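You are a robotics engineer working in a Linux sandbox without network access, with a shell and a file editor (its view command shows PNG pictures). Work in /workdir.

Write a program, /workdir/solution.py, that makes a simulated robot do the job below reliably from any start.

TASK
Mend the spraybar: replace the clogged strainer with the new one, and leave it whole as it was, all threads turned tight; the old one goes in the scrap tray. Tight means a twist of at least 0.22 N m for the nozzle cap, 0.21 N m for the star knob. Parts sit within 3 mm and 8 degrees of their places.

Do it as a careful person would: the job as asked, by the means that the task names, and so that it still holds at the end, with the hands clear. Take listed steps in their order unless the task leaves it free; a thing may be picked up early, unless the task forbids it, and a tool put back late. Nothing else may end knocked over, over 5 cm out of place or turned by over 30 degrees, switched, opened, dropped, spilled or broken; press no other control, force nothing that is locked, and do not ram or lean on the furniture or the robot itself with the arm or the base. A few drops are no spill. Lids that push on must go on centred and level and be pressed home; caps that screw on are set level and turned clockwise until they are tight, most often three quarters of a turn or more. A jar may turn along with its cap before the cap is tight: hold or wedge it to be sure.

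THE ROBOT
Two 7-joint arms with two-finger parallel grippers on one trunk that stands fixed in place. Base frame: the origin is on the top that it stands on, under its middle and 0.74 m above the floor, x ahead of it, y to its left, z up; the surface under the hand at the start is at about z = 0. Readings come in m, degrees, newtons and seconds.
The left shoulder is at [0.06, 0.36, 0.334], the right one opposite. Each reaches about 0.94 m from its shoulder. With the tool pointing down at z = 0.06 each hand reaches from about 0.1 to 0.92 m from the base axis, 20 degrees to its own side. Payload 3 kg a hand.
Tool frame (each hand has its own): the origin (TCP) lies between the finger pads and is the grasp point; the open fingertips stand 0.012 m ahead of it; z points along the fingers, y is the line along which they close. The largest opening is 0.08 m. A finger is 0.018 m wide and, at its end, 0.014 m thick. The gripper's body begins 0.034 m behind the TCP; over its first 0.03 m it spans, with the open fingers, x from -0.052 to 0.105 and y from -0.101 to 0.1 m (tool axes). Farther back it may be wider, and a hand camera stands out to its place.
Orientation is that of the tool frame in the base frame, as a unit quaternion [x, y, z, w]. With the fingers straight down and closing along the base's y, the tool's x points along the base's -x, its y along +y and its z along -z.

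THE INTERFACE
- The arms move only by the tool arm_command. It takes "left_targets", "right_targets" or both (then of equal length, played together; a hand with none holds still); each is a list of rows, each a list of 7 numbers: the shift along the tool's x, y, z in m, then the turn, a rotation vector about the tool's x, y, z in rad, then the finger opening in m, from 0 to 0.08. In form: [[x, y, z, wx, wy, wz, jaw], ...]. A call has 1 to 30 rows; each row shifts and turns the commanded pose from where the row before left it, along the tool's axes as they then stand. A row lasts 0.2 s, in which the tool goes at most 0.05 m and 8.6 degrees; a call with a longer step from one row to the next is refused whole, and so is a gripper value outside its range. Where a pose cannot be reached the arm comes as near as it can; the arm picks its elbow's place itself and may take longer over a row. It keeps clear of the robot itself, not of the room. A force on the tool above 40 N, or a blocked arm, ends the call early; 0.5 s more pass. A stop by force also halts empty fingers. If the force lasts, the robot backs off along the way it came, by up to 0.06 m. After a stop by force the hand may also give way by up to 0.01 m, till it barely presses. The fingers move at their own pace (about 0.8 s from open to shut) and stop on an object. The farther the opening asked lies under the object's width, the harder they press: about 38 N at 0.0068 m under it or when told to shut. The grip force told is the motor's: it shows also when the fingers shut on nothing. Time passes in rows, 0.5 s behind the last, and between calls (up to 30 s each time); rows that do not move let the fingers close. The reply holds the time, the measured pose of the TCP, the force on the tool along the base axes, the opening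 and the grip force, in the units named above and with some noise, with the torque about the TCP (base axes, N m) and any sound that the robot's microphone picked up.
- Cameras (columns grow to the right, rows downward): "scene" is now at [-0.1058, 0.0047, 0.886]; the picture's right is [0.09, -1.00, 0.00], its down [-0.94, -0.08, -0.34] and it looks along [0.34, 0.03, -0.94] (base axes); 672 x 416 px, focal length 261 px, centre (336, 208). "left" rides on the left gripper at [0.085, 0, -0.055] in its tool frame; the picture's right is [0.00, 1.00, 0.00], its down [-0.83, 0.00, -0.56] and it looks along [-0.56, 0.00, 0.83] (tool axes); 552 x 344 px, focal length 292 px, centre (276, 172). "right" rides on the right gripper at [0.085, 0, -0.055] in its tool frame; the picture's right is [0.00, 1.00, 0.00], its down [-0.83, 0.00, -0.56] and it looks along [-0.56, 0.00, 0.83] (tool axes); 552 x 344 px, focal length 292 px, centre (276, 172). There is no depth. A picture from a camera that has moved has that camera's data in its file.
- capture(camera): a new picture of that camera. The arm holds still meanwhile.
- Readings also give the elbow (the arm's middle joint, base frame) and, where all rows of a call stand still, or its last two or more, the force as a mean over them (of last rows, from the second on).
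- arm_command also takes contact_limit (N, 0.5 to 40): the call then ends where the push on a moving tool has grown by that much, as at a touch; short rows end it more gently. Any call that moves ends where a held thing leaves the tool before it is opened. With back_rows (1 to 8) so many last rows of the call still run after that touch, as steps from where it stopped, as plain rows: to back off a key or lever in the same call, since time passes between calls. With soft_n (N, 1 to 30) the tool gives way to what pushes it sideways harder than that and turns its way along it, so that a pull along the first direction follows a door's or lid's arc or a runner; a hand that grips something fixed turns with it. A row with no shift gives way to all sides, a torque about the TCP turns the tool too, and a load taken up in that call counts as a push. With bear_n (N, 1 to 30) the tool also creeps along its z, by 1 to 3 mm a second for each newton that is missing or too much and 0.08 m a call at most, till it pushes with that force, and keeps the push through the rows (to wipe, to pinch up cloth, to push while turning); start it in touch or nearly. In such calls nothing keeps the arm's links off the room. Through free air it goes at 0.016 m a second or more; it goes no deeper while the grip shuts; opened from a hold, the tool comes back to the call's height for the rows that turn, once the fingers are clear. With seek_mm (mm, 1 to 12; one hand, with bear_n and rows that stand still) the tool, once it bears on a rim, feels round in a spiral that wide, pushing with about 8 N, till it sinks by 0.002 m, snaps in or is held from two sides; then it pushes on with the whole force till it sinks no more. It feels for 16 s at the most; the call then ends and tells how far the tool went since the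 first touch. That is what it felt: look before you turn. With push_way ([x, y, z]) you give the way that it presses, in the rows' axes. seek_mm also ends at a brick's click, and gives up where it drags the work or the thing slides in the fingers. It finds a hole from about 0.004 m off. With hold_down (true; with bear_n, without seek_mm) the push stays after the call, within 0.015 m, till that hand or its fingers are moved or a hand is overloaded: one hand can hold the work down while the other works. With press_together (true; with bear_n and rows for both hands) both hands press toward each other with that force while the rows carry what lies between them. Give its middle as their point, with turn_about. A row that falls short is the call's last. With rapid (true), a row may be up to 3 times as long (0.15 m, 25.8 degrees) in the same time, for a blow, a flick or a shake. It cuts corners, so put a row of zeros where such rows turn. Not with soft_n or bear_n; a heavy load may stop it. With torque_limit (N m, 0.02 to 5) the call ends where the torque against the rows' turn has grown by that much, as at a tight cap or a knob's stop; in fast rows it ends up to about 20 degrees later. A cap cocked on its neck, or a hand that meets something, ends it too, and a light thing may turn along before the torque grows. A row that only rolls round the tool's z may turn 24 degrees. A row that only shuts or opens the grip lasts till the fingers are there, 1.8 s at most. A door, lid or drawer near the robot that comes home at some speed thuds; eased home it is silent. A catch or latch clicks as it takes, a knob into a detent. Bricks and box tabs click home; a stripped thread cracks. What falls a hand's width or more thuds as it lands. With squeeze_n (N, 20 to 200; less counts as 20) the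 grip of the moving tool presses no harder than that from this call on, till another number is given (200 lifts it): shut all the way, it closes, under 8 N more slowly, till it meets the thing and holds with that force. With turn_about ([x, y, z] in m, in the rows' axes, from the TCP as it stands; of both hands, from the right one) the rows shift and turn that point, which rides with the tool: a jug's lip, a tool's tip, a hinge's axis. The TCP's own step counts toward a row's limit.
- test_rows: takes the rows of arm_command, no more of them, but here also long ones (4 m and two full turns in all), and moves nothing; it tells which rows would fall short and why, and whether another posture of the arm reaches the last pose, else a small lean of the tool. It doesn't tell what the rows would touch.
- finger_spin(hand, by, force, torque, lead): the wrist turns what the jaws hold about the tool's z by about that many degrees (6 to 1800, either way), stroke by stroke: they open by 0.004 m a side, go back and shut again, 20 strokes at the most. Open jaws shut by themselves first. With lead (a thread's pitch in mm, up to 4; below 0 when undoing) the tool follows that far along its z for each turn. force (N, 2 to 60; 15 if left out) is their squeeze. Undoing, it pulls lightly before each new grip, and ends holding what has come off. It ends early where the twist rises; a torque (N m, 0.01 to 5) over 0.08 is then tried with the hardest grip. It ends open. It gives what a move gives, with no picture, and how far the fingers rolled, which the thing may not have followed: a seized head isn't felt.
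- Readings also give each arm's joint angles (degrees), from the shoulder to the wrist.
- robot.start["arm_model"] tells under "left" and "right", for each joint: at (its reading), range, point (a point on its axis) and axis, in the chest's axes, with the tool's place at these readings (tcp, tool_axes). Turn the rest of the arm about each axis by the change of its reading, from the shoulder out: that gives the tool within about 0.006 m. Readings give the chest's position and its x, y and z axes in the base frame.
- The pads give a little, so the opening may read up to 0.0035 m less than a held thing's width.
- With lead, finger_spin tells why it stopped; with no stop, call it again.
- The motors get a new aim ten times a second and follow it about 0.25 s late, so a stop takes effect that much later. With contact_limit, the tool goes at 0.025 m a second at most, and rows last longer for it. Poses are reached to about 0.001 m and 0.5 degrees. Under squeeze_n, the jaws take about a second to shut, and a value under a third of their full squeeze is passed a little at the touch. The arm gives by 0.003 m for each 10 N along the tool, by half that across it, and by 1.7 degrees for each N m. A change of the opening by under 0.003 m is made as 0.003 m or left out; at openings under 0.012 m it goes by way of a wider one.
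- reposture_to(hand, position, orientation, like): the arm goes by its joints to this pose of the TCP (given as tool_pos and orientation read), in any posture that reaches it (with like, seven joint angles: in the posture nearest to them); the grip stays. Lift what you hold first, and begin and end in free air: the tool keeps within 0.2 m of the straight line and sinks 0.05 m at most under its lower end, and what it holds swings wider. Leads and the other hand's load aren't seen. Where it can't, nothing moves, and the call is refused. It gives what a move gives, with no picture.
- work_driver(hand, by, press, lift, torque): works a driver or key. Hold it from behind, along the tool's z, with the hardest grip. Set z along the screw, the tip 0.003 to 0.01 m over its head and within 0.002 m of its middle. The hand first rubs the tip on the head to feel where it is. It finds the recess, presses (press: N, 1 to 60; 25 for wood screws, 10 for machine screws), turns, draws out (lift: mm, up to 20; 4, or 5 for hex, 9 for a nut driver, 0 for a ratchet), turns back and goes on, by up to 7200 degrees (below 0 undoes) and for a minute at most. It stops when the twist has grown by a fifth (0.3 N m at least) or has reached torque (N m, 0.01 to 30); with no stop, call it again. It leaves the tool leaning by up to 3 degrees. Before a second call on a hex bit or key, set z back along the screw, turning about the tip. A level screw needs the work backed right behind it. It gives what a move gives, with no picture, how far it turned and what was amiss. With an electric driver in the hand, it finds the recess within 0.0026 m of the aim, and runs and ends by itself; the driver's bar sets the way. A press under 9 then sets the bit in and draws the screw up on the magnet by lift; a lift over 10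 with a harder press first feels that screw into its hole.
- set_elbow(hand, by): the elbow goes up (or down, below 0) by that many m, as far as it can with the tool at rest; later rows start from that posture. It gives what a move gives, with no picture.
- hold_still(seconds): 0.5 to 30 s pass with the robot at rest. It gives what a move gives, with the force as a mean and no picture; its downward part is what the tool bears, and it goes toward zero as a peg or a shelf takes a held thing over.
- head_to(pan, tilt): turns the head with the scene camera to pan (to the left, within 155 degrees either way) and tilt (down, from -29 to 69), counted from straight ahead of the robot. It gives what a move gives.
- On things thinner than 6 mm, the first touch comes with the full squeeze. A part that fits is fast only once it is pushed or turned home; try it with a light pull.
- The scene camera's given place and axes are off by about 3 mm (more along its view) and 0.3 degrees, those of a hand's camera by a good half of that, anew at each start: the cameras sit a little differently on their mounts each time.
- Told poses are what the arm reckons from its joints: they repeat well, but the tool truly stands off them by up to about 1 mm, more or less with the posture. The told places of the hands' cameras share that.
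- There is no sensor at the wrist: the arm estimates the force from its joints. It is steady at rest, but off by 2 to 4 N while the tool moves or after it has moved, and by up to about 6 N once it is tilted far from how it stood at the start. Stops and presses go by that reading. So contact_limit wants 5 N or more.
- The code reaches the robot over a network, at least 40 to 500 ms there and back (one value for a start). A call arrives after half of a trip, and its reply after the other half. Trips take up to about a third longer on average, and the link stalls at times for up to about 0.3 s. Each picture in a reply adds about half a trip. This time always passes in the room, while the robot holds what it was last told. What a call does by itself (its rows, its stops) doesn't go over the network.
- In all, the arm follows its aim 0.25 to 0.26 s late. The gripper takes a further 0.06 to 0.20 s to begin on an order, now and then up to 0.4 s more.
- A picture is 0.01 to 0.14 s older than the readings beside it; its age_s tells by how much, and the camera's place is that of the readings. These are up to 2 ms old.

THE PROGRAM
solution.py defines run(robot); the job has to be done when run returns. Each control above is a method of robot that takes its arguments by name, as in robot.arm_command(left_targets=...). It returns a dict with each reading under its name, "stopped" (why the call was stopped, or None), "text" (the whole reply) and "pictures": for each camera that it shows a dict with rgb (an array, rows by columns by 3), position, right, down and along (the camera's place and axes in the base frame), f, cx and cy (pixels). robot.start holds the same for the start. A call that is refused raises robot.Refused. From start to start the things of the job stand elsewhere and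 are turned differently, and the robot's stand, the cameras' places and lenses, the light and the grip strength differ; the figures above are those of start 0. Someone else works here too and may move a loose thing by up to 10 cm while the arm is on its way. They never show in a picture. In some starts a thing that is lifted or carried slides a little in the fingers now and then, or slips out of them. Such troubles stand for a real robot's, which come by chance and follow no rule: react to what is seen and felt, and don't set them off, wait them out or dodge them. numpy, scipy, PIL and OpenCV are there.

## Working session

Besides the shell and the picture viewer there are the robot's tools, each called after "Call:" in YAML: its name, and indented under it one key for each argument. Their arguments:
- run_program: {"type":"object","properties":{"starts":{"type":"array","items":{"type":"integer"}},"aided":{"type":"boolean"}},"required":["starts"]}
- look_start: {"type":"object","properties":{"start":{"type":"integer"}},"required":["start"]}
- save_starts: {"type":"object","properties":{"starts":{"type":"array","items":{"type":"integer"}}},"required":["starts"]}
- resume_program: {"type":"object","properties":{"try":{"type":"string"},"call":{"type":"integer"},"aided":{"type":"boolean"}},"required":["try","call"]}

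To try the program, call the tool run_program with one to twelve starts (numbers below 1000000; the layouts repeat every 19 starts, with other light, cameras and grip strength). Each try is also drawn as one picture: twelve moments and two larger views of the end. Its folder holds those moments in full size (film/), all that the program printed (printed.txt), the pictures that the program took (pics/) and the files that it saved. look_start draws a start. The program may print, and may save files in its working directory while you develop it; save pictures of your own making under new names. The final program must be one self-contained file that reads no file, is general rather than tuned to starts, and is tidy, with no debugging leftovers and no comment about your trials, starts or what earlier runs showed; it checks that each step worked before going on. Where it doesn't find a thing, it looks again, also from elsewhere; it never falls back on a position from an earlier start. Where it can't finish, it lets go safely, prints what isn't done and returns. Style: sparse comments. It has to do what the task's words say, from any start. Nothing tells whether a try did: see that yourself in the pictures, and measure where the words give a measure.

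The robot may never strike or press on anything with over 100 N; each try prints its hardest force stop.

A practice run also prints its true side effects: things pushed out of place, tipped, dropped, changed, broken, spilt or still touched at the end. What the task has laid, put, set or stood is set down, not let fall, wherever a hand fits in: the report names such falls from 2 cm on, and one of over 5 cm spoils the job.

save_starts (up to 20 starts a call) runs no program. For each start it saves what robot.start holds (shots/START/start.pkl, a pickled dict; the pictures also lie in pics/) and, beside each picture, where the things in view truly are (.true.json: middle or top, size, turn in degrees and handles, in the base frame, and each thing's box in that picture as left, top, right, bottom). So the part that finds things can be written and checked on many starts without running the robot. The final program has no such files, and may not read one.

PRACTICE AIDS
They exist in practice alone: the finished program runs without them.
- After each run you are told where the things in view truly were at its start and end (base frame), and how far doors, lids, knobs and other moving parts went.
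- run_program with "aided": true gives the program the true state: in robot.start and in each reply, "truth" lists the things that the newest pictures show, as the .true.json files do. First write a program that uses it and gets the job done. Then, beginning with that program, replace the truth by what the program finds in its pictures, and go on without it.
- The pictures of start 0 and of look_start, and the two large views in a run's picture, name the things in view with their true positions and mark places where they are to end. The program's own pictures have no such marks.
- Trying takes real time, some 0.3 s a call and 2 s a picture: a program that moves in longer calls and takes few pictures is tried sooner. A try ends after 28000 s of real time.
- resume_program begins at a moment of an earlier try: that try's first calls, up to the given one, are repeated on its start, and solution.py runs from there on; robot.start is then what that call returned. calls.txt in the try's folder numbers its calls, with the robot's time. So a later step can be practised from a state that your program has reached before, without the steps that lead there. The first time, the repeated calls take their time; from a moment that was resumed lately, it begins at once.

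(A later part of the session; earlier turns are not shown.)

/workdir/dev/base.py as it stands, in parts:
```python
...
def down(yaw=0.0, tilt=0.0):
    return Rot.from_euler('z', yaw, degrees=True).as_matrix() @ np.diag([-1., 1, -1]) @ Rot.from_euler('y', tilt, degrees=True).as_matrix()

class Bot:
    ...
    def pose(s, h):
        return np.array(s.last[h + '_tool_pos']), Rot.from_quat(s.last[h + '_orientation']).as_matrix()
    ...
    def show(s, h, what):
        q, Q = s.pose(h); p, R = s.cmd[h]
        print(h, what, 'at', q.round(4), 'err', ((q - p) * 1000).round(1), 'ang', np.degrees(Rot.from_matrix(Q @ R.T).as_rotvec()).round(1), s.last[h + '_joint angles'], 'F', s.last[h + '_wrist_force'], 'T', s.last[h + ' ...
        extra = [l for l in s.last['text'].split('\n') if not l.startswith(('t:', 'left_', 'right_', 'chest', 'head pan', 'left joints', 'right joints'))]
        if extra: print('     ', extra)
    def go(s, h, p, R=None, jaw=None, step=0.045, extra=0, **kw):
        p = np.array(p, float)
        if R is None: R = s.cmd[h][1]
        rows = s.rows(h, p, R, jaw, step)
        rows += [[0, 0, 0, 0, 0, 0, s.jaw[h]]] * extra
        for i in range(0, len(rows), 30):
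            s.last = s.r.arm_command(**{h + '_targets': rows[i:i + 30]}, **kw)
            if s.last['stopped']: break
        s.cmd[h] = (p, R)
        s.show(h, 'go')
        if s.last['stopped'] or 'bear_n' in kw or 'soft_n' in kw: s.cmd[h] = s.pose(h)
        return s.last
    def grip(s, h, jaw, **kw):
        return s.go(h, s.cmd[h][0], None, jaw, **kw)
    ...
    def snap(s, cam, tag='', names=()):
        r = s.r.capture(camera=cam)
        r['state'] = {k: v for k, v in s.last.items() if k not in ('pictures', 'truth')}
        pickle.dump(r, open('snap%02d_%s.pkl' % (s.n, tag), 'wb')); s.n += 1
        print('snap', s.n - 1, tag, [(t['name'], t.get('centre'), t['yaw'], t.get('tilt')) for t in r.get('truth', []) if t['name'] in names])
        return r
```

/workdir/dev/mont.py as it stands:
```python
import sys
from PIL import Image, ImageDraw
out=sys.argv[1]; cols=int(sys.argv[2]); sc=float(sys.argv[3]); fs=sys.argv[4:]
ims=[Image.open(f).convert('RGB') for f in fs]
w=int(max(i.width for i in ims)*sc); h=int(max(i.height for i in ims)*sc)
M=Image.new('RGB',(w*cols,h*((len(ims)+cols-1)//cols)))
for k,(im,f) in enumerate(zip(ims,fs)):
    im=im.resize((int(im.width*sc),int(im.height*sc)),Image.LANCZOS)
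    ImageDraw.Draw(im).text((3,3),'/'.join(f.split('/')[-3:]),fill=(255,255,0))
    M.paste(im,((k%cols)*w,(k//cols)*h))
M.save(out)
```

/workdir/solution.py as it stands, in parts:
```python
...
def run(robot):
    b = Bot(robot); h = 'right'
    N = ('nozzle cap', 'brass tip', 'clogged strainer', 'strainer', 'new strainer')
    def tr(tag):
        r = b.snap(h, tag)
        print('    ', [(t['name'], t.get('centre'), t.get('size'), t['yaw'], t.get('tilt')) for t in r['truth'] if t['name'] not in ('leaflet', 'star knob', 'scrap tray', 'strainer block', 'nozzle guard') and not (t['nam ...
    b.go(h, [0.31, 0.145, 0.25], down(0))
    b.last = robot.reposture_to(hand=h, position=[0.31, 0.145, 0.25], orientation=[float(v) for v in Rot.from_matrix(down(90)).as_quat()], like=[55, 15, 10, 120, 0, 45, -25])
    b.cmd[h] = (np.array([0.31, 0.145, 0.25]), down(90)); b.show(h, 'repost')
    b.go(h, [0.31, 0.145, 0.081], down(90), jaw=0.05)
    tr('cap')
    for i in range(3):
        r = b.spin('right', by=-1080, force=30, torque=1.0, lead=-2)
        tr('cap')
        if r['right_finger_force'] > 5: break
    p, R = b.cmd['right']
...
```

```bash
cd /workdir; grep -v "stops so far: 1, the hardest at 98 N'\]" runs/008_start4/printed.txt | sed "s/('new strainer[^)]*)[,]*//" | cut -c1-330 | grep -v '^snap' | head -44; python3 dev/mont.py pics/a.png 3 0.85 $(ls runs/008_start4/pics/*_right.png | tail -14 | sed -n '1p;3,8p;9,10p;12,14p')
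```

```text
right go at [0.3094 0.1459 0.2495] err [-0.6  0.9 -0.5] ang [-0.1 -0.1 -0.2] [-41.5, -48.8, 93.1, 117.1, 52.7, 70.3, 29.5] F [2.2, -0.7, 0.8] T [0.04, 0.28, -0.02] op 0.0499 0.1 t 477.8
right repost at [0.3101 0.1454 0.2501] err [0.1 0.4 0.1] ang [ 0.2 -0.1  0. ] [49.3, 8.2, 14.6, 121.3, -2.7, 50.5, -24.4] F [1.7, -1.7, 1.7] T [0.15, 0.1, 0.12] op 0.0499 0.0 t 481.3
right go at [0.3095 0.1454 0.0816] err [-0.5  0.4  0.6] ang [-0.  -0.2 -0.1] [51.1, 26.9, 12.0, 123.8, -10.9, 30.2, -18.6] F [-0.4, -1.4, 1.8] T [0.07, -0.04, 0.01] op 0.0499 0.0 t 482.8
     [ ('brass tip', [0.31, 0.145, 0.09], [0.021, 0.021, 0.024], -90.0, 0), ('nozzle cap', [0.31, 0.145, 0.075], [0.034, 0.034, 0.029], -90.0, 0)]
right spin {'by': -1080, 'force': 30, 'torque': 1.0, 'lead': -2} at [0.3101 0.1447 0.0909] err [ 0.1 -0.3  9.9] ang [   0.5   -0.9 -159.2] [8.7, 43.1, 55.5, 120.3, -52.8, 45.9, -192.8] F [1.7, -0.4, -0.5] T [-0.07, 0.22, -0.06] op 0.0336 28.4 t 548.5
      ['stops so far: 1, the hardest at 98 N', 'fingers rolled: -920.0', 'strokes: 6', 'stopped: it has come off its thread and is still held']
     [ ('brass tip', [0.31, 0.145, 0.09], [0.021, 0.021, 0.024], -90.0, 0), ('nozzle cap', [0.309, 0.145, 0.087], [0.034, 0.034, 0.029], 111.0, 0)]
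right go at [0.3101 0.1438 0.136 ] err [ 0.  -0.9  0.1] ang [0. 0. 0.] [4.2, 38.8, 61.4, 121.3, -47.7, 49.2, -195.7] F [1.6, 0.2, 0.6] T [-0.03, 0.23, 0.01] op 0.034 36.0 t 550.4
     [ ('brass tip', [0.31, 0.145, 0.09], [0.021, 0.021, 0.024], -90.0, 0), ('nozzle cap', [0.309, 0.144, 0.133], [0.034, 0.034, 0.029], 111.0, 0), ('clogged strainer', [0.31, 0.145, 0.066], [0.021, 0.021, 0.034], -90.0, 0)]
right go at [0.3099 0.1438 0.14  ] err [-0.1 -1.2  0. ] ang [-0.1  0.1  0.5] [18.9, 26.5, 44.8, 123.4, -28.7, 40.9, -97.3] F [1.0, -1.9, -0.3] T [0.13, 0.2, -0.03] op 0.034 36.2 t 554.2
     [ ('brass tip', [0.31, 0.145, 0.09], [0.021, 0.021, 0.024], -90.0, 0), ('nozzle cap', [0.309, 0.145, 0.137], [0.034, 0.034, 0.029], 0.0, 1), ('clogged strainer', [0.31, 0.145, 0.066], [0.021, 0.021, 0.034], -90.0, 0)]
right go at [0.4396 0.1991 0.1405] err [-0.4 -0.9  0.5] ang [-0.1 -0.2  0.1] [35.8, 37.5, 23.2, 97.0, -18.7, 49.3, -23.1] F [1.3, 0.3, 1.5] T [-0.18, 0.02, 0.12] op 0.034 35.9 t 557.6
right go at [0.4398 0.1998 0.0308] err [-0.2 -0.2  0.8] ang [-0.  -0.3  0.3] [38.8, 49.1, 19.1, 94.5, -23.0, 40.0, -20.8] F [1.3, 0.6, 0.9] T [-0.12, 0.21, -0.07] op 0.034 35.9 t 558.9
right go at [0.4406 0.1995 0.021 ] err [ 0.6 -0.5 16. ] ang [-0.1 -0.2  0.3] [39.0, 50.4, 18.8, 93.8, -23.2, 39.6, -20.8] F [0.8, 0.1, -0.1] T [-0.04, 0.18, 0.0] op 0.034 35.9 t 560.4
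      ['stops so far: 1, the hardest at 98 N', "stopped in row 1 (right hand): the force on the tool changed by as much as was asked; the commanded pose now lies on the row's line, as far along as the tool got"]
     [ ('brass tip', [0.31, 0.145, 0.09], [0.021, 0.021, 0.024], -90.0, 0), ('nozzle cap', [0.44, 0.2, 0.018], [0.034, 0.034, 0.029], -90.0, 0)]
right go at [0.4406 0.1996 0.0212] err [0.  0.1 0.2] ang [ 0.1 -0.1  0. ] [39.0, 50.4, 18.7, 93.8, -23.2, 39.6, -20.8] F [0.8, 0.1, 0.1] T [-0.05, 0.19, 0.01] op 0.0499 0.0 t 561.8
right go at [0.4396 0.1997 0.0595] err [-0.4 -0.3 -0.5] ang [ 0.1 -0.1  0. ] [38.0, 45.8, 20.2, 95.7, -22.0, 42.3, -21.4] F [-0.3, -0.9, -0.3] T [-0.04, 0.01, 0.11] op 0.0499 0.1 t 562.6
     [ ('brass tip', [0.31, 0.145, 0.09], [0.021, 0.021, 0.024], -90.0, 0), ('nozzle cap', [0.44, 0.198, 0.015], [0.034, 0.034, 0.029], -91.0, 0)]
right go at [0.4404 0.1996 0.14  ] err [ 0.4 -0.4  0. ] ang [ 0.1  0.1 -0.2] [35.8, 37.7, 23.2, 96.8, -18.7, 49.3, -23.3] F [-0.5, -2.1, -0.7] T [0.15, 0.03, -0.05] op 0.0499 0.0 t 564.0
right go at [0.3096 0.1453 0.1404] err [-0.4  0.3  0.4] ang [ 0.2  0.1 -0.3] [35.7, 21.3, 27.8, 124.2, -15.9, 37.7, -15.1] F [0.5, -2.5, -0.8] T [0.23, 0.15, -0.05] op 0.0499 0.1 t 565.5
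right go at [0.3099 0.1447 0.1147] err [-0.1 -0.3 -0.3] ang [ 0.3  0.3 -0.5] [51.5, 22.4, 11.8, 124.6, -7.2, 33.6, 68.9] F [0.0, 0.0, 1.6] T [-0.09, 0.14, 0.09] op 0.0499 0.0 t 568.6
     [ ('brass tip', [0.31, 0.145, 0.09], [0.021, 0.021, 0.024], -90.0, 0), ('nozzle cap', [0.44, 0.198, 0.015], [0.034, 0.034, 0.029], -91.0, 0), ('clogged strainer', [0.31, 0.145, 0.066], [0.021, 0.021, 0.034], -90.0, 0)]
right go at [0.3097 0.1448 0.1101] err [-0.3 -0.2  0.1] ang [ 0.1  0.5 -0.6] [77.3, 22.3, -10.7, 127.4, -53.0, 29.7, 115.0] F [0.7, -0.5, -0.6] T [-0.23, -0.06, 0.07] op 0.0499 0.0 t 570.4
     [ ('brass tip', [0.31, 0.145, 0.09], [0.021, 0.021, 0.024], -90.0, 0), ('nozzle cap', [0.44, 0.198, 0.015], [0.034, 0.034, 0.029], -91.0, 0), ('clogged strainer', [0.31, 0.145, 0.066], [0.021, 0.021, 0.034], -90.0, 0)]
right go at [0.3095 0.1451 0.1106] err [-0.5  0.1  0.6] ang [ 0.1  0.1 -0.3] [52.0, 22.9, 11.4, 124.5, -7.8, 33.2, 69.3] F [1.5, -2.7, 0.9] T [0.27, 0.14, 0.0] op 0.0499 0.1 t 572.2
right go at [0.3097 0.1453 0.0969] err [-0.3  0.3 -0.1] ang [ 0.1  0.  -0.3] [52.4, 24.7, 10.9, 124.3, -8.5, 31.6, 69.8] F [0.1, -1.0, 2.5] T [0.09, 0.04, 0.16] op 0.0499 0.1 t 573.1
right go at [0.3097 0.1453 0.097 ] err [-0.3  0.3  0. ] ang [ 0.2  0.3 -0.3] [52.1, 24.7, 11.1, 124.3, -8.0, 31.7, 69.4] F [0.0, -0.2, 1.6] T [-0.03, 0.09, -0.04] op 0.0195 21.2 t 575.5
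     [ ('brass tip', [0.31, 0.146, 0.09], [0.021, 0.021, 0.024], -90.0, 0), ('clogged strainer', [0.31, 0.145, 0.066], [0.021, 0.021, 0.034], -90.0, 0)]
right go at [0.3093 0.1449 0.1308] err [-0.7 -0.1  0.8] ang [ 0.2  0.3 -0.3] [51.3, 20.4, 12.2, 124.6, -6.5, 35.5, 68.4] F [0.6, -1.6, -0.3] T [0.01, 0.11, -0.15] op 0.0195 21.0 t 577.3
     [ ('brass tip', [0.31, 0.145, 0.124], [0.021, 0.021, 0.024], -90.0, 0), ('nozzle cap', [0.44, 0.198, 0.015], [0.034, 0.034, 0.029], -91.0, 0), ('clogged strainer', [0.31, 0.145, 0.066], [0.021, 0.021, 0.034], -90.0, 0)]
right go at [0.4399 0.1492 0.1293] err [-0.1 -0.8 -0.7] ang [ 0.   0.5 -0.3] [30.4, 32.7, 24.5, 107.3, -18.2, 44.1, -25.0] F [0.2, -0.1, -0.2] T [-0.05, 0.07, -0.03] op 0.0195 20.9 t 580.7
right go at [0.4692 0.1498 0.0287] err [-0.8 -0.2 -1.3] ang [ 0.1  0.4 -0.4] [32.9, 46.5, 19.5, 100.2, -22.8, 37.5, -24.5] F [0.0, -2.0, 0.8] T [0.01, 0.0, 0.07] op 0.0195 21.7 t 582.0
right go at [0.4701 0.1492 0.019 ] err [ 0.1 -0.8 14. ] ang [ 0.1  0.1 -0.5] [33.4, 47.5, 18.8, 100.0, -23.5, 36.4, -24.0] F [0.4, -0.3, 0.0] T [-0.06, 0.11, 0.06] op 0.0195 21.5 t 583.5
      ['stops so far: 1, the hardest at 98 N', "stopped in row 1 (right hand): the force on the tool changed by as much as was asked; the commanded pose now lies on the row's line, as far along as the tool got"]
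     [ ('brass tip', [0.469, 0.151, 0.013], [0.021, 0.021, 0.024], 0.0, 0), ('nozzle cap', [0.44, 0.198, 0.015], [0.034, 0.034, 0.029], -91.0, 0)]
right go at [0.4701 0.1493 0.0193] err [0.  0.1 0.3] ang [0. 0. 0.] [33.4, 47.5, 18.8, 100.0, -23.5, 36.4, -24.0] F [0.4, -0.3, 0.2] T [-0.05, 0.11, 0.06] op 0.0394 0.1 t 584.9
right go at [0.4694 0.1496 0.0507] err [-0.6 -0.4  0.7] ang [0. 0. 0.] [32.4, 43.7, 20.1, 101.4, -22.3, 38.7, -24.6] F [-0.8, -1.4, 0.5] T [0.08, 0.07, 0.01] op 0.0394 0.1 t 585.8
     [ ('brass tip', [0.469, 0.151, 0.012], [0.021, 0.021, 0.024], 0.0, 0), ('nozzle cap', [0.44, 0.198, 0.015], [0.034, 0.034, 0.029], -91.0, 0)]
right go at [0.4695 0.1495 0.1308] err [-0.5 -0.5  0.8] ang [0. 0. 0.] [29.9, 35.0, 23.5, 103.0, -18.6, 45.6, -26.8] F [0.1, -0.9, 0.1] T [0.02, -0.03, 0.02] op 0.0394 0.0 t 587.2
right go at [0.3095 0.1445 0.1305] err [-0.5 -0.5  0.5] ang [ 0.2 -0.1  0.1] [51.6, 20.3, 12.0, 124.8, -7.1, 35.3, 68.5] F [0.5, -1.5, -0.2] T [0.1, 0.14, 0.09] op 0.0394 0.2 t 590.5
right go at [0.3097 0.1445 0.1013] err [-0.3 -0.5  1.3] ang [0.  0.  0.1] [52.1, 24.1, 11.1, 124.4, -8.4, 32.2, 69.3] F [1.4, -0.6, 0.8] T [-0.11, 0.15, 0.08] op 0.0394 0.1 t 591.4
     [ ('brass tip', [0.469, 0.151, 0.012], [0.021, 0.021, 0.024], 0.0, 0), ('nozzle cap', [0.44, 0.198, 0.015], [0.034, 0.034, 0.029], -91.0, 0), ('clogged strainer', [0.31, 0.145, 0.066], [0.021, 0.021, 0.034], -90.0, 0)]
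right go at [0.3098 0.1442 0.1015] err [-0.2 -0.8  1.5] ang [0.  0.3 0.4] [79.8, 23.6, -13.6, 127.5, -53.2, 27.7, 115.1] F [0.7, -0.9, -2.6] T [-0.16, -0.15, 0.08] op 0.0394 0.0 t 593.2
```

View /workdir/pics/a.png

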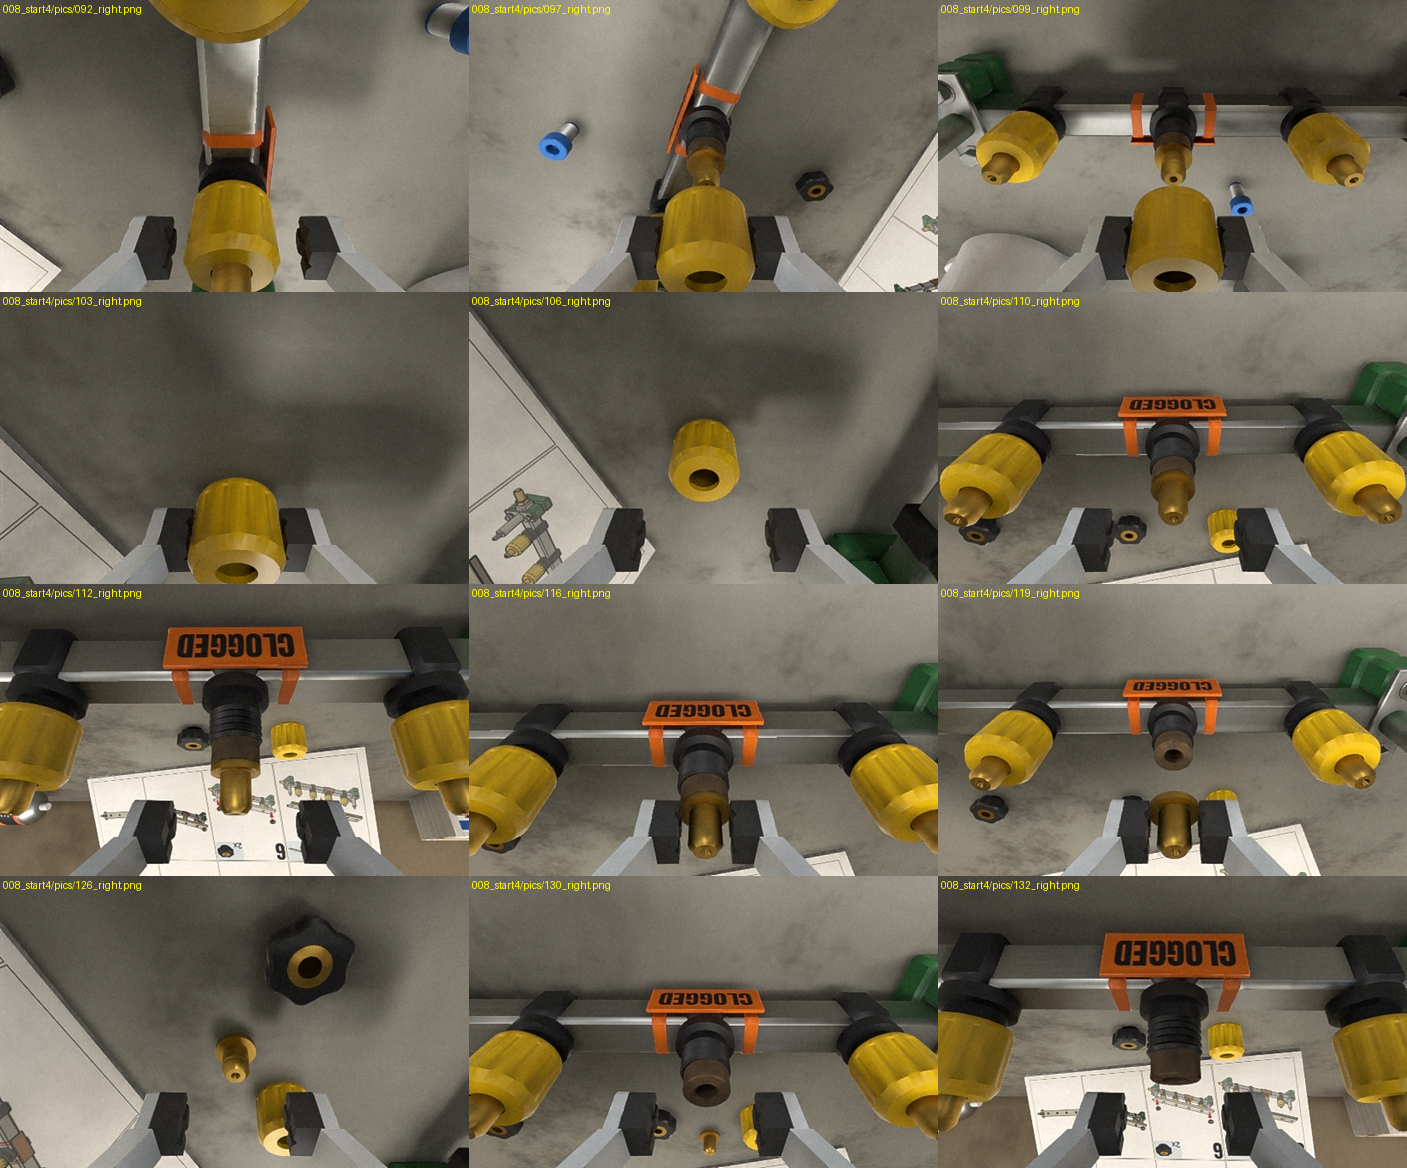

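```bash
cd /workdir; sed -n 1,3p runs/008_start4/printed.txt | cut -c1-200; cat > dev/ortho.py <<'EOF'
import pickle, numpy as np, cv2, sys
def ortho(p, z=0, x0=-0.3, x1=1.0, y0=-1.0, y1=1.1, res=0.003):
    xs=np.arange(x1,x0,-res); ys=np.arange(y1,y0,-res)
    X,Y=np.meshgrid(xs,ys,indexing='ij')
    P=np.stack([X,Y,np.full_like(X,z)],-1)-p['position']
    d=P@p['along']
    u=p['cx']+p['f']*(P@p['right'])/d; v=p['cy']+p['f']*(P@p['down'])/d
    u[d<0]=-9
    im=cv2.remap(p['rgb'],u.astype('f4')-.5,v.astype('f4')-.5,cv2.INTER_LINEAR)
    for x in np.arange(-0.2,1.0,0.2):
        r=int((x1-x)/res); cv2.line(im,(0,r),(im.shape[1],r),(0,255,255),1); cv2.putText(im,'%.1f'%x,(2,r-2),0,0.4,(255,255,0))
    for y in np.arange(-0.8,1.1,0.2):
        c=int((y1-y)/res); cv2.line(im,(c,0),(c,im.shape[0]),(0,255,255),1); cv2.putText(im,'%.1f'%y,(c+2,12),0,0.4,(255,255,0))
    return im
if __name__=='__main__':
    ims=[ortho(pickle.load(open(f'shots/{s}/start.pkl','rb'))['pictures']['scene']) for s in (0,2,14,3)]
    cv2.imwrite('pics/a.png',np.vstack([np.hstack(ims[:2]),np.hstack(ims[2:])])[...,::-1])
EOF
python3 dev/ortho.py
```

```text
right go at [0.3094 0.1459 0.2495] err [-0.6  0.9 -0.5] ang [-0.1 -0.1 -0.2] [-41.5, -48.8, 93.1, 117.1, 52.7, 70.3, 29.5] F [2.2, -0.7, 0.8] T [0.04, 0.28, -0.02] op 0.0499 0.1 t 477.8
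      ['stops so far: 1, the hardest at 98 N']
right repost at [0.3101 0.1454 0.2501] err [0.1 0.4 0.1] ang [ 0.2 -0.1  0. ] [49.3, 8.2, 14.6, 121.3, -2.7, 50.5, -24.4] F [1.7, -1.7, 1.7] T [0.15, 0.1, 0.12] op 0.0499 0.0 t 481.3
```

View /workdir/pics/a.png

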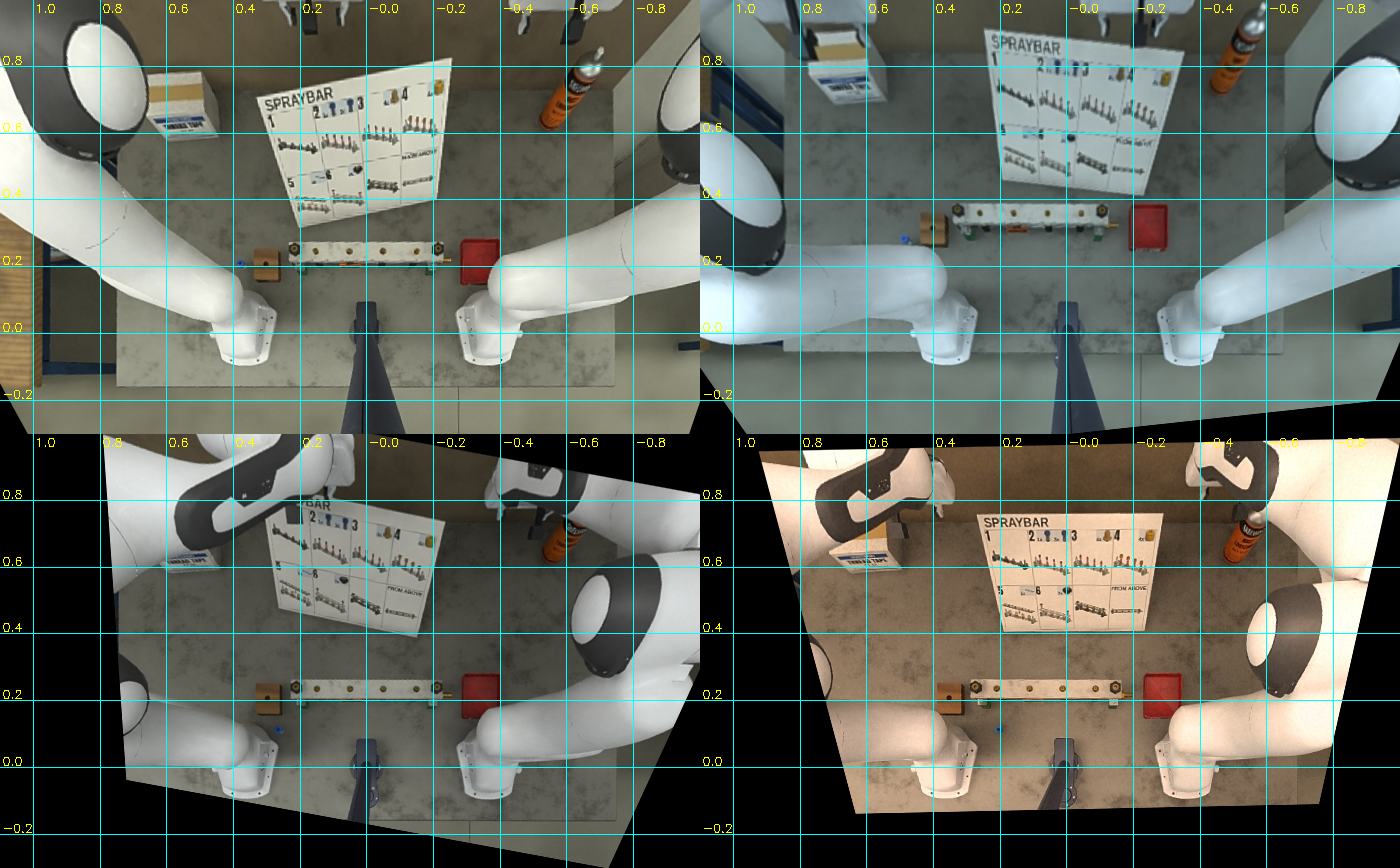

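```bash
cd /workdir; python3 - <<'EOF'
s=open('dev/base.py').read()
s=s.replace("if s.last['stopped'] or 'bear_n' in kw or 'soft_n' in kw: s.cmd[h] = s.pose(h)","if s.last['stopped'] or 'out of reach' in s.last['text'] or 'bear_n' in kw or 'soft_n' in kw: s.cmd[h] = s.pose(h)")
s=s.replace("if extra: print('     ', extra)","extra = [l[:150] for l in extra if not l.startswith('stops so far')]\n        if extra: print('     ', extra)")
s=s.replace("    def grip(s, h","""    def home(s, h, p, R, like):
        s.last = s.r.reposture_to(hand=h, position=[float(v) for v in p], orientation=[float(v) for v in Rot.from_matrix(R).as_quat()], like=like)
        s.cmd[h] = (np.array(p, float), R); s.show(h, 'repost')
    def grip(s, h""")
open('dev/base.py','w').write(s)
EOF
cat dev/base.py > solution.py; cat >> solution.py <<'EOF'

def run(robot):
    b = Bot(robot); h = 'right'
    show = b.show
    b.show = lambda h, w: None
    def probe(name, p, R, q, lim=8):
        b.go(h, p, R, extra=1)
        r = b.go(h, q, R, contact_limit=lim)
        print(name, 'touch' if r['stopped'] else 'free', b.pose(h)[0], 'F', r[h + '_wrist_force'], 'T', r[h + '_wrist_torque'], r[h + '_joint angles'], 'reach' if 'out of reach' in r['text'] else '')
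        b.cmd[h] = b.pose(h)
        b.go(h, p, R)
    b.go('left', [0.48, 0.28, 0.42], down(0))
    b.go('left', [0.25, 0.75, 0.42], down(60))
    b.go(h, [0.55, -0.1, 0.40], down(0))
    b.go(h, [0.41, 0.1, 0.36], down(90), jaw=0.03)
    b.go(h, [0.41, 0.1, 0.2], down(180))
    for z in (0.058, 0.05, 0.04, 0.03, 0.018):
        probe('back z=%.3f' % z, [0.41, 0.1, z], down(180), [0.34, 0.1, z])
    b.go(h, [0.41, 0.1, 0.2], down(180))
    b.snap('scene')
    b.go(h, [0.46, 0.1, 0.2], down(90))
    for z in (0.058, 0.04, 0.018):
        probe('side z=%.3f' % z, [0.46, 0.1, z], down(90), [0.41, 0.1, z])
    b.go(h, [0.47, 0.1, 0.2], down(90))
    b.go(h, [0.47, 0.1, 0.2], down(0))
    for z in (0.058, 0.05, 0.04, 0.03, 0.018):
        probe('camera z=%.3f' % z, [0.465, 0.1, z], down(0), [0.40, 0.1, z])
    b.go(h, [0.47, 0.1, 0.2], down(0))
    b.go(h, [0.52, -0.3, 0.2], down(0))
    b.snap('scene')
    for t in (-20, -35, -50):
        b.go(h, [0.56, -0.3, 0.12], down(0, t))
        probe('table tilt %d' % t, [0.56, -0.3, 0.08], down(0, t), [0.56, -0.3, 0.0])
    b.go(h, [0.5, -0.3, 0.2], down(0))
    b.go(h, [0.5, -0.3, 0.2], down(90))
    b.snap('scene')
    b.go(h, [0.56, -0.3, 0.2], down(175))
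    for t in (0, 30, 45, 55):
        b.go(h, [0.56, -0.3, 0.1], down(175, t))
        probe('table tilt %d' % t, [0.56, -0.3, 0.06], down(175, t), [0.56, -0.3, 0.0])
    b.go(h, [0.56, -0.3, 0.2], down(175))
EOF
```

```text
(no output)
```

Call:
run_program:
  starts: [4]
  aided: true

```text
start 4: the program ran to its end; ended at 134 s after 85 calls; force stops 2, the hardest at 44 N; side effects: none; picture: runs/009_start4/film.png
truly, at the start (base frame, m): new strainer middle [0.21, 0.078, 0.017], turned 91.0 degrees; brass tip middle [0.31, 0.145, 0.09], turned -90.0 degrees; brass tip middle [0.31, 0.055, 0.09], turned -90.0 degrees; brass tip middle [0.31, -0.035, 0.09], turned -90.0 degrees; nozzle guard middle [0.31, 0.1, 0.089], turned -90.0 degrees; star knob middle [0.31, 0.288, 0.105], turned -90.0 degrees; star knob middle [0.31, -0.088, 0.105], turned -90.0 degrees; scrap tray top [0.31, -0.235, 0.004], turned -90.0 degrees; leaflet middle [0.635, 0.126, 0.133], turned -71.0 degrees; strainer block middle [0.3, 0.39, 0.015], turned -90.0 degrees; scrap tray middle [0.31, -0.235, 0.014], turned -90.0 degrees
truly, at the end (base frame, m): new strainer middle [0.21, 0.078, 0.017], turned 91.0 degrees; brass tip middle [0.31, 0.145, 0.09], turned -90.0 degrees; brass tip middle [0.31, 0.055, 0.09], turned -90.0 degrees; brass tip middle [0.31, -0.035, 0.09], turned -90.0 degrees; nozzle guard middle [0.31, 0.1, 0.089], turned -90.0 degrees; nozzle cap middle [0.31, 0.055, 0.075], turned -90.0 degrees; nozzle cap middle [0.31, -0.035, 0.075], turned -90.0 degrees; star knob middle [0.31, 0.288, 0.105], turned -90.0 degrees; star knob middle [0.31, -0.088, 0.105], turned -90.0 degrees; scrap tray top [0.31, -0.235, 0.004], turned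 -90.0 degrees; scrap tray middle [0.31, -0.235, 0.014], turned -90.0 degrees; leaflet middle [0.635, 0.126, 0.133], turned -71.0 degrees
1, 0.2] T [-0.01, 0.17, 0.11] [33.7, 32.7, 19.3, 122.3, -21.8, 28.1, -110.9] 
back z=0.040 touch [0.3877 0.0996 0.0394] F [3.3, 1.2, -0.4] T [-0.14, 0.18, 0.12] [33.9, 34.2, 18.9, 121.5, -22.6, 28.0, -109.7] 
back z=0.030 touch [0.3881 0.1007 0.0303] F [1.6, -3.2, 0.2] T [0.29, 0.1, 0.03] [34.3, 35.4, 18.3, 121.2, -24.2, 26.5, -108.9] 
back z=0.018 touch [0.388  0.0999 0.0186] F [1.6, -2.0, 1.8] T [0.16, 0.31, 0.14] [34.6, 37.0, 17.7, 120.7, -25.3, 25.5, -107.8] 
snap 0  []
side z=0.058 touch [0.4291 0.1    0.0591] F [-1.1, 0.3, 0.1] T [-0.08, 0.3, 0.07] [38.9, 33.0, 11.8, 117.3, -11.6, 31.1, -31.4] 
side z=0.040 touch [0.4376 0.1001 0.0386] F [1.5, 0.2, -0.2] T [0.0, 0.12, 0.08] [39.8, 36.1, 10.3, 115.7, -13.3, 29.1, -29.9] 
side z=0.018 touch [0.4385 0.0999 0.0179] F [-0.1, -1.1, 0.8] T [0.01, 0.05, 0.07] [39.5, 39.1, 10.3, 114.4, -13.9, 27.8, -30.4] 
camera z=0.058 free [0.4002 0.0996 0.0577] F [0.4, 0.1, -0.6] T [0.03, 0.21, 0.12] [50.0, 30.3, 3.2, 121.8, -4.3, 27.7, 56.6] 
camera z=0.050 free [0.4005 0.1005 0.0499] F [0.3, -0.9, -1.6] T [0.17, 0.12, 0.08] [49.8, 31.5, 3.4, 121.3, -3.9, 27.1, 56.5] 
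camera z=0.040 touch [0.4341 0.0999 0.0407] F [1.9, -0.7, 2.7] T [-0.13, 0.37, 0.01] [48.5, 35.1, 2.2, 116.2, -1.9, 29.0, 51.7] 
camera z=0.030 touch [0.4424 0.0997 0.0297] F [1.2, 0.0, 0.2] T [-0.11, 0.3, 0.05] [48.4, 37.1, 1.7, 114.7, -2.1, 28.3, 51.9] 
camera z=0.018 touch [0.4452 0.1005 0.0174] F [0.7, -2.6, 0.3] T [0.15, -0.03, -0.08] [48.4, 38.9, 1.6, 113.8, -2.3, 27.2, 51.7] 
snap 1  []
table tilt -20 touch [ 0.5604 -0.2999  0.0148] F [-0.9, -0.1, 0.0] T [-0.22, -0.17, 0.02] [13.8, 32.7, -6.0, 143.2, -0.5, -15.8, 9.8] 
table tilt -35 free [ 0.5601 -0.2994  0.0693] F [-0.9, -1.8, -0.5] T [-0.03, -0.21, 0.23] [23.7, 29.6, -14.6, 150.3, 0.8, -33.3, 12.1] reach
table tilt -50 free [ 0.5614 -0.3002  0.0839] F [-0.5, -2.8, -2.2] T [-0.01, -0.22, 0.22] [23.9, 27.1, -14.9, 151.2, 1.1, -32.5, 11.8] reach
snap 2  []
table tilt 0 touch [ 0.56   -0.2993  0.0127] F [-0.8, -2.7, 2.9] T [0.19, 0.08, 0.02] [28.5, 32.1, -17.3, 132.5, 29.1, 18.8, -188.7] 
table tilt 30 touch [ 0.5598 -0.2998  0.0155] F [-0.5, -2.0, 0.9] T [-0.03, -0.1, 0.26] [15.5, 36.9, -3.0, 144.6, 14.3, -30.6, -175.7] 
table tilt 45 free [ 0.5601 -0.2993  0.074 ] F [-0.2, -2.8, -0.2] T [-0.17, -0.19, 0.21] [37.1, 31.1, -26.3, 150.6, 0.6, -32.7, -157.1] reach
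table tilt 55 free [ 0.5609 -0.2994  0.0748] F [-0.7, -2.8, -1.2] T [-0.13, -0.24, 0.1] [39.7, 31.7, -29.6, 150.5, -2.4, -32.5, -153.7] reach
```

```bash
cd /workdir; head -3 runs/009_start4/printed.txt; python3 - <<'EOF'
from PIL import Image
import glob
fs=sorted(glob.glob('runs/009_start4/pics/*_scene.png'))[1:]
M=Image.new('RGB',(1344,832))
for i,f in enumerate(fs): M.paste(Image.open(f),((i%2)*672,(i//2)*416))
M.paste(Image.open('shots/11/pics/000_scene.png').crop((80,40,360,215)).resize((672,416),Image.LANCZOS),(672,416))
M.save('pics/a.png')
EOF
```

```text
back z=0.058 touch [0.3527 0.1003 0.0591] F [3.0, -2.3, 0.6] T [0.22, 0.28, 0.04] [36.1, 29.2, 19.6, 126.5, -20.7, 27.5, -107.8] 
back z=0.050 touch [0.3879 0.1001 0.0497] F [2.6, -0.1, 0.2] T [-0.01, 0.17, 0.11] [33.7, 32.7, 19.3, 122.3, -21.8, 28.1, -110.9] 
back z=0.040 touch [0.3877 0.0996 0.0394] F [3.3, 1.2, -0.4] T [-0.14, 0.18, 0.12] [33.9, 34.2, 18.9, 121.5, -22.6, 28.0, -109.7] 
```

View /workdir/pics/a.png

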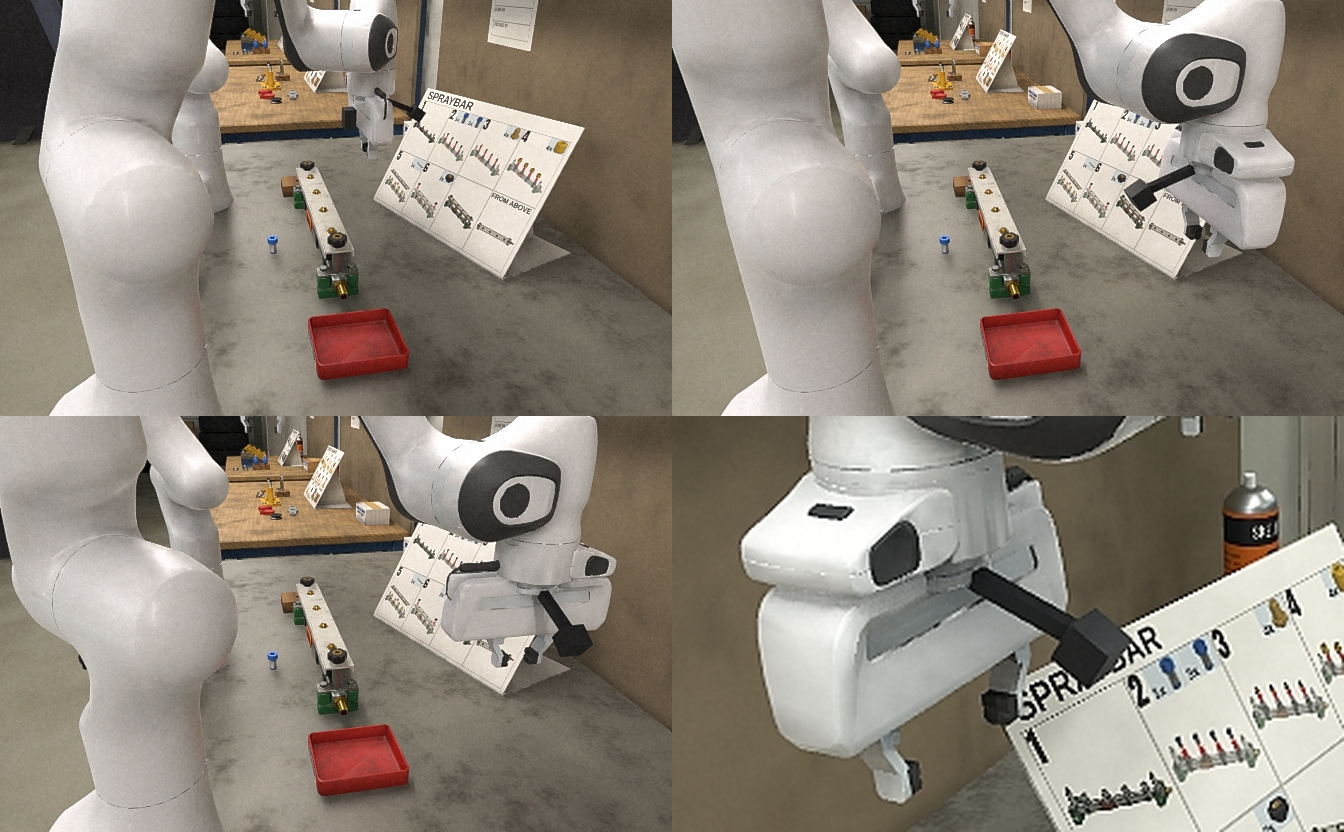

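```bash
cd /workdir; cat > dev/kin.py <<'EOF'
import numpy as np
import cv2
from scipy.optimize import least_squares
from scipy.spatial.transform import Rotation

UP = np.array([0.0, 0.0, 1.0])


def unit(v):
    return np.asarray(v, float) / np.linalg.norm(v)


def turn(vector):
    return Rotation.from_rotvec(vector).as_matrix()


def turn_of(matrix):
    return Rotation.from_matrix(matrix).as_rotvec()


def about_z(degrees):
    return turn(UP * np.radians(degrees))


def facing(yaw, tilt=0.0):
    """Tool axes: fingers down, the camera looking toward yaw; tilt > 0 swings the camera up."""
    return about_z(yaw) @ np.diag([-1.0, 1.0, -1.0]) @ turn([0.0, np.radians(tilt), 0.0])


def wrap(degrees):
    return (degrees + 180.0) % 360.0 - 180.0


class Chain:
    """Forward and inverse kinematics of one arm, for many poses at once; angles in degrees."""

    def __init__(self, start, name):
        model = start['arm_model'][name]
        chest, axes = np.array(start['chest position']), np.array(start['chest axes'])
        self.side = 1 if name == 'left' else -1
        self.at = np.array(model['at'])
        self.low, self.high = np.array(model['range']).T
        self.points = chest + np.array(model['point']) @ axes
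        self.axes = np.array([unit(a) for a in np.array(model['axis']) @ axes])
        self.tcp = chest + np.array(model['tcp']) @ axes
        self.tool = Rotation.from_matrix((np.array(model['tool_axes']) @ axes).T).as_matrix()
        self.shoulder = self.points[0]

    def forward(self, q):
        q = np.radians(np.atleast_2d(q) - self.at)
        R, t = np.tile(np.eye(3), (len(q), 1, 1)), np.zeros((len(q), 3))
        points, axes = [], []
        for k in range(7):
            points.append(t + R @ self.points[k])
            axes.append(R @ self.axes[k])
            R = R @ turn(q[:, k:k + 1] * self.axes[k])
            t = points[-1] - R @ self.points[k]
        return t + R @ self.tcp, R @ self.tool, np.stack(points, 1), np.stack(axes, 1)

    def bearing(self, p):
        d = np.atleast_2d(p) - self.shoulder
        return np.degrees(np.arctan2(d[:, 1], d[:, 0]))

    def seed(self, p, R):
        """The plain elbow-up posture nearest to each pose."""
        bearing = self.bearing(p)
        yaw = np.degrees(np.arctan2(-R[:, 0, 1], R[:, 1, 1]))
        middle = (self.low[6] + self.high[6]) / 2
        q = np.tile([0.0, 20.0, 0.0, 120.0, 0.0, 40.0, 0.0], (len(bearing), 1))
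        q[:, 0] = -self.side * bearing
        q[:, 6] = middle + wrap(self.side * (yaw - bearing) - middle)
        return q

    def inverse(self, p, R, q=None, margin=5.0):
        """Joint angles for each pose, and whether they reach it."""
        p, R = np.atleast_2d(p), np.reshape(R, (-1, 3, 3))
        q = self.seed(p, R) if q is None else np.array(np.broadcast_to(q, (len(p), 7)), float)
        low, high = self.low + margin, self.high - margin
        low[2], high[2] = -50.0, 50.0
        weight = np.ones((len(p), 7))
        for _ in range(40):
            at, axes_now, points, axes = self.forward(q)
            miss = np.hstack([p - at, 0.3 * turn_of(R @ axes_now.transpose(0, 2, 1))])
            good = np.linalg.norm(miss, axis=1) < 5e-4
            if good.all():
                break
            J = np.concatenate([np.cross(axes, at[:, None] - points), 0.3 * axes], 2) * weight[..., None]
            gain = np.linalg.solve(J.transpose(0, 2, 1) @ J + 2e-4 * np.eye(6), miss[..., None])
            step = np.degrees((J @ gain)[..., 0]) * weight
            q += step / np.maximum(1.0, np.abs(step).max(1, keepdims=True) / 15.0)
            weight = np.where((q < low) | (q > high), 0.2, np.minimum(1.0, weight * 1.3))
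            q = np.clip(q, low, high)
        return q, good
EOF
cat > dev/t_kin.py <<'EOF'
import sys; sys.path.insert(0,'dev')
from kin import *
import pickle,time
np.set_printoptions(precision=3,suppress=True,linewidth=160)
st=pickle.load(open('shots/4/start.pkl','rb'))
c=Chain(st,'right'); l=Chain(st,'left')
print(c.forward([51.1, 26.9, 12.0, 123.8, -10.9, 30.2, -18.6])[:2])
print(c.forward([79.8, 23.6, -13.6, 127.5, -53.2, 27.7, 115.1])[:2], facing(0,-30))
t=time.time()
print(c.inverse([0.31,0.145,0.081],facing(90)), c.inverse([0.31,0.145,0.1],facing(0,-30)), time.time()-t)
for z in (0.02,0.11,0.2,0.3):
  for tilt in (-30,-15,0,15,30):
    rs=np.arange(0.12,0.98,0.01)
    P=np.array([[0.06+r*.7071,-0.36+r*.7071,z] for r in rs])
    q,g=c.inverse(P,np.array([facing(45,tilt)]*len(P)))
    print(z,tilt,rs[g].min().round(2),rs[g].max().round(2), q[g][0].round(0), q[g][-1].round(0))
for ch in (l,c):
  for q in ([15,-20,-90,120,0,60,-45],[15,-10,-95,115,-10,60,-45],[10,-25,-100,110,-25,70,-60]):
    p,R,pts,ax=ch.forward(q); print(p,R[0][:,2],R[0][:,0],pts[0][3],pts[0][4])
EOF
python3 dev/t_kin.py
```

```text
(array([[0.31 , 0.146, 0.082]]), array([[[-0.003, -1.   ,  0.001],
        [-1.   ,  0.003,  0.   ],
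        [-0.   , -0.001, -1.   ]]]))
(array([[0.311, 0.143, 0.101]]), array([[[-0.869, -0.004,  0.495],
        [-0.003,  1.   ,  0.002],
        [-0.495,  0.001, -0.869]]])) [[-0.866  0.     0.5  ]
 [ 0.     1.     0.   ]
 [-0.5    0.    -0.866]]
(array([[ 63.674,  26.277,   0.009, 124.071,  -0.005,  29.653, -26.338]]), array([ True])) (array([[ 90.383,  25.19 , -24.018, 127.968, -46.899,  24.938, 111.696]]), array([ True])) 0.0016436576843261719
0.02 -30 0.54 0.87 [ 45.  38.   0. 139.   0. -27.  -0.] [45. 82.  0. 42. -0. 26. -0.]
0.02 -15 0.34 0.84 [ 45.  24.   0. 169.   0. -27.  -0.] [45. 79.  0. 40. -0. 46. -0.]
0.02 0 0.18 0.79 [  69.   17.   -6.  165.  141.    3. -122.] [45. 74.  0. 45. -0. 61. -0.]
0.02 15 0.26 0.74 [ 45.  12.   0. 168.  -0.  15.  -0.] [45. 75.  0. 40. -0. 79. -0.]
0.02 30 0.2 0.68 [ 45.  12.   0. 168.  -0.  30.  -0.] [45. 74.  0. 42. -0. 94. -0.]
0.11 -30 0.43 0.89 [ 45.  13.   0. 165.   0. -27.  -0.] [45. 76.  0. 38. -0. 36. -0.]
0.11 -15 0.38 0.85 [ 45.   1.   0. 168.   0.  -4.  -0.] [45. 71.  0. 42. -0. 52. -0.]
0.11 0 0.33 0.8 [ 45.  -7.   0. 169.   0.  18.  -0.] [45. 68.  0. 43. -0. 69. -0.]
0.11 15 0.28 0.75 [ 45.  -9.   0. 168.   0.  37.  -0.] [45. 73.  0. 32. -0. 90. -0.]
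0.11 30 0.22 0.69 [ 45. -10.   0. 168.   0.  52.  -0.] [ 45.  71.   0.  35.  -0. 104.  -0.]
0.2 -30 0.37 0.89 [ 50. -17.  13. 169.  77.  -6. -59.] [45. 65.  0. 45. -0. 40. -0.]
0.2 -15 0.38 0.85 [ 45. -20.   0. 168.   0.  17.  -0.] [45. 63.  0. 42. -0. 59. -0.]
0.2 0 0.32 0.8 [ 45. -28.   0. 169.   0.  39.  -0.] [45. 63.  0. 38. -0. 79. -0.]
0.2 15 0.26 0.74 [ 45. -31.   0. 168.   0.  58.  -0.] [45. 61.  0. 41. -0. 94. -0.]
0.2 30 0.2 0.68 [ 45. -32.   0. 168.   0.  73.  -0.] [ 45.  60.   0.  42.  -0. 108.  -0.]
0.3 -30 0.4 0.89 [ 45. -35.   0. 169.   0.  17.  -0.] [45. 63.  0. 35. -0. 52. -0.]
0.3 -15 0.34 0.84 [ 45. -45.   0. 168.   0.  42.  -0.] [45. 58.  0. 38. -0. 69. -0.]
0.3 0 0.26 0.78 [ 45. -55.   0. 168.   0.  67.  -0.] [45. 53.  0. 42. -0. 85. -0.]
0.3 15 0.19 0.72 [ 45. -60.   0. 168.   0.  87.  -0.] [ 45.  52.   0.  41.  -0. 102.  -0.]
0.3 30 0.13 0.66 [ 45. -60.   0. 168.   0. 102.  -0.] [ 45.  52.   0.  42.  -0. 116.  -0.]
[[0.205 0.885 0.323]] [ 0.33  -0.089 -0.94 ] [-0.825 -0.511 -0.242] [-0.023  0.468  0.631] [0.114 0.818 0.518]
[[0.132 0.928 0.353]] [ 0.035  0.073 -0.997] [-0.858 -0.509 -0.067] [0.022 0.455 0.644] [0.103 0.828 0.552]
[[-0.023  0.927  0.327]] [ 0.021 -0.044 -0.999] [-0.935 -0.355 -0.004] [-0.07   0.465  0.614] [-0.041  0.85   0.537]
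[[ 0.204 -0.885  0.323]] [ 0.33   0.088 -0.94 ] [-0.825  0.511 -0.242] [-0.023 -0.468  0.631] [ 0.113 -0.818  0.518]
[[ 0.132 -0.929  0.353]] [ 0.035 -0.073 -0.997] [-0.858  0.509 -0.068] [ 0.021 -0.456  0.644] [ 0.103 -0.828  0.552]
[[-0.023 -0.927  0.327]] [ 0.021  0.044 -0.999] [-0.934  0.356 -0.004] [-0.07  -0.466  0.614] [-0.042 -0.849  0.537]
```

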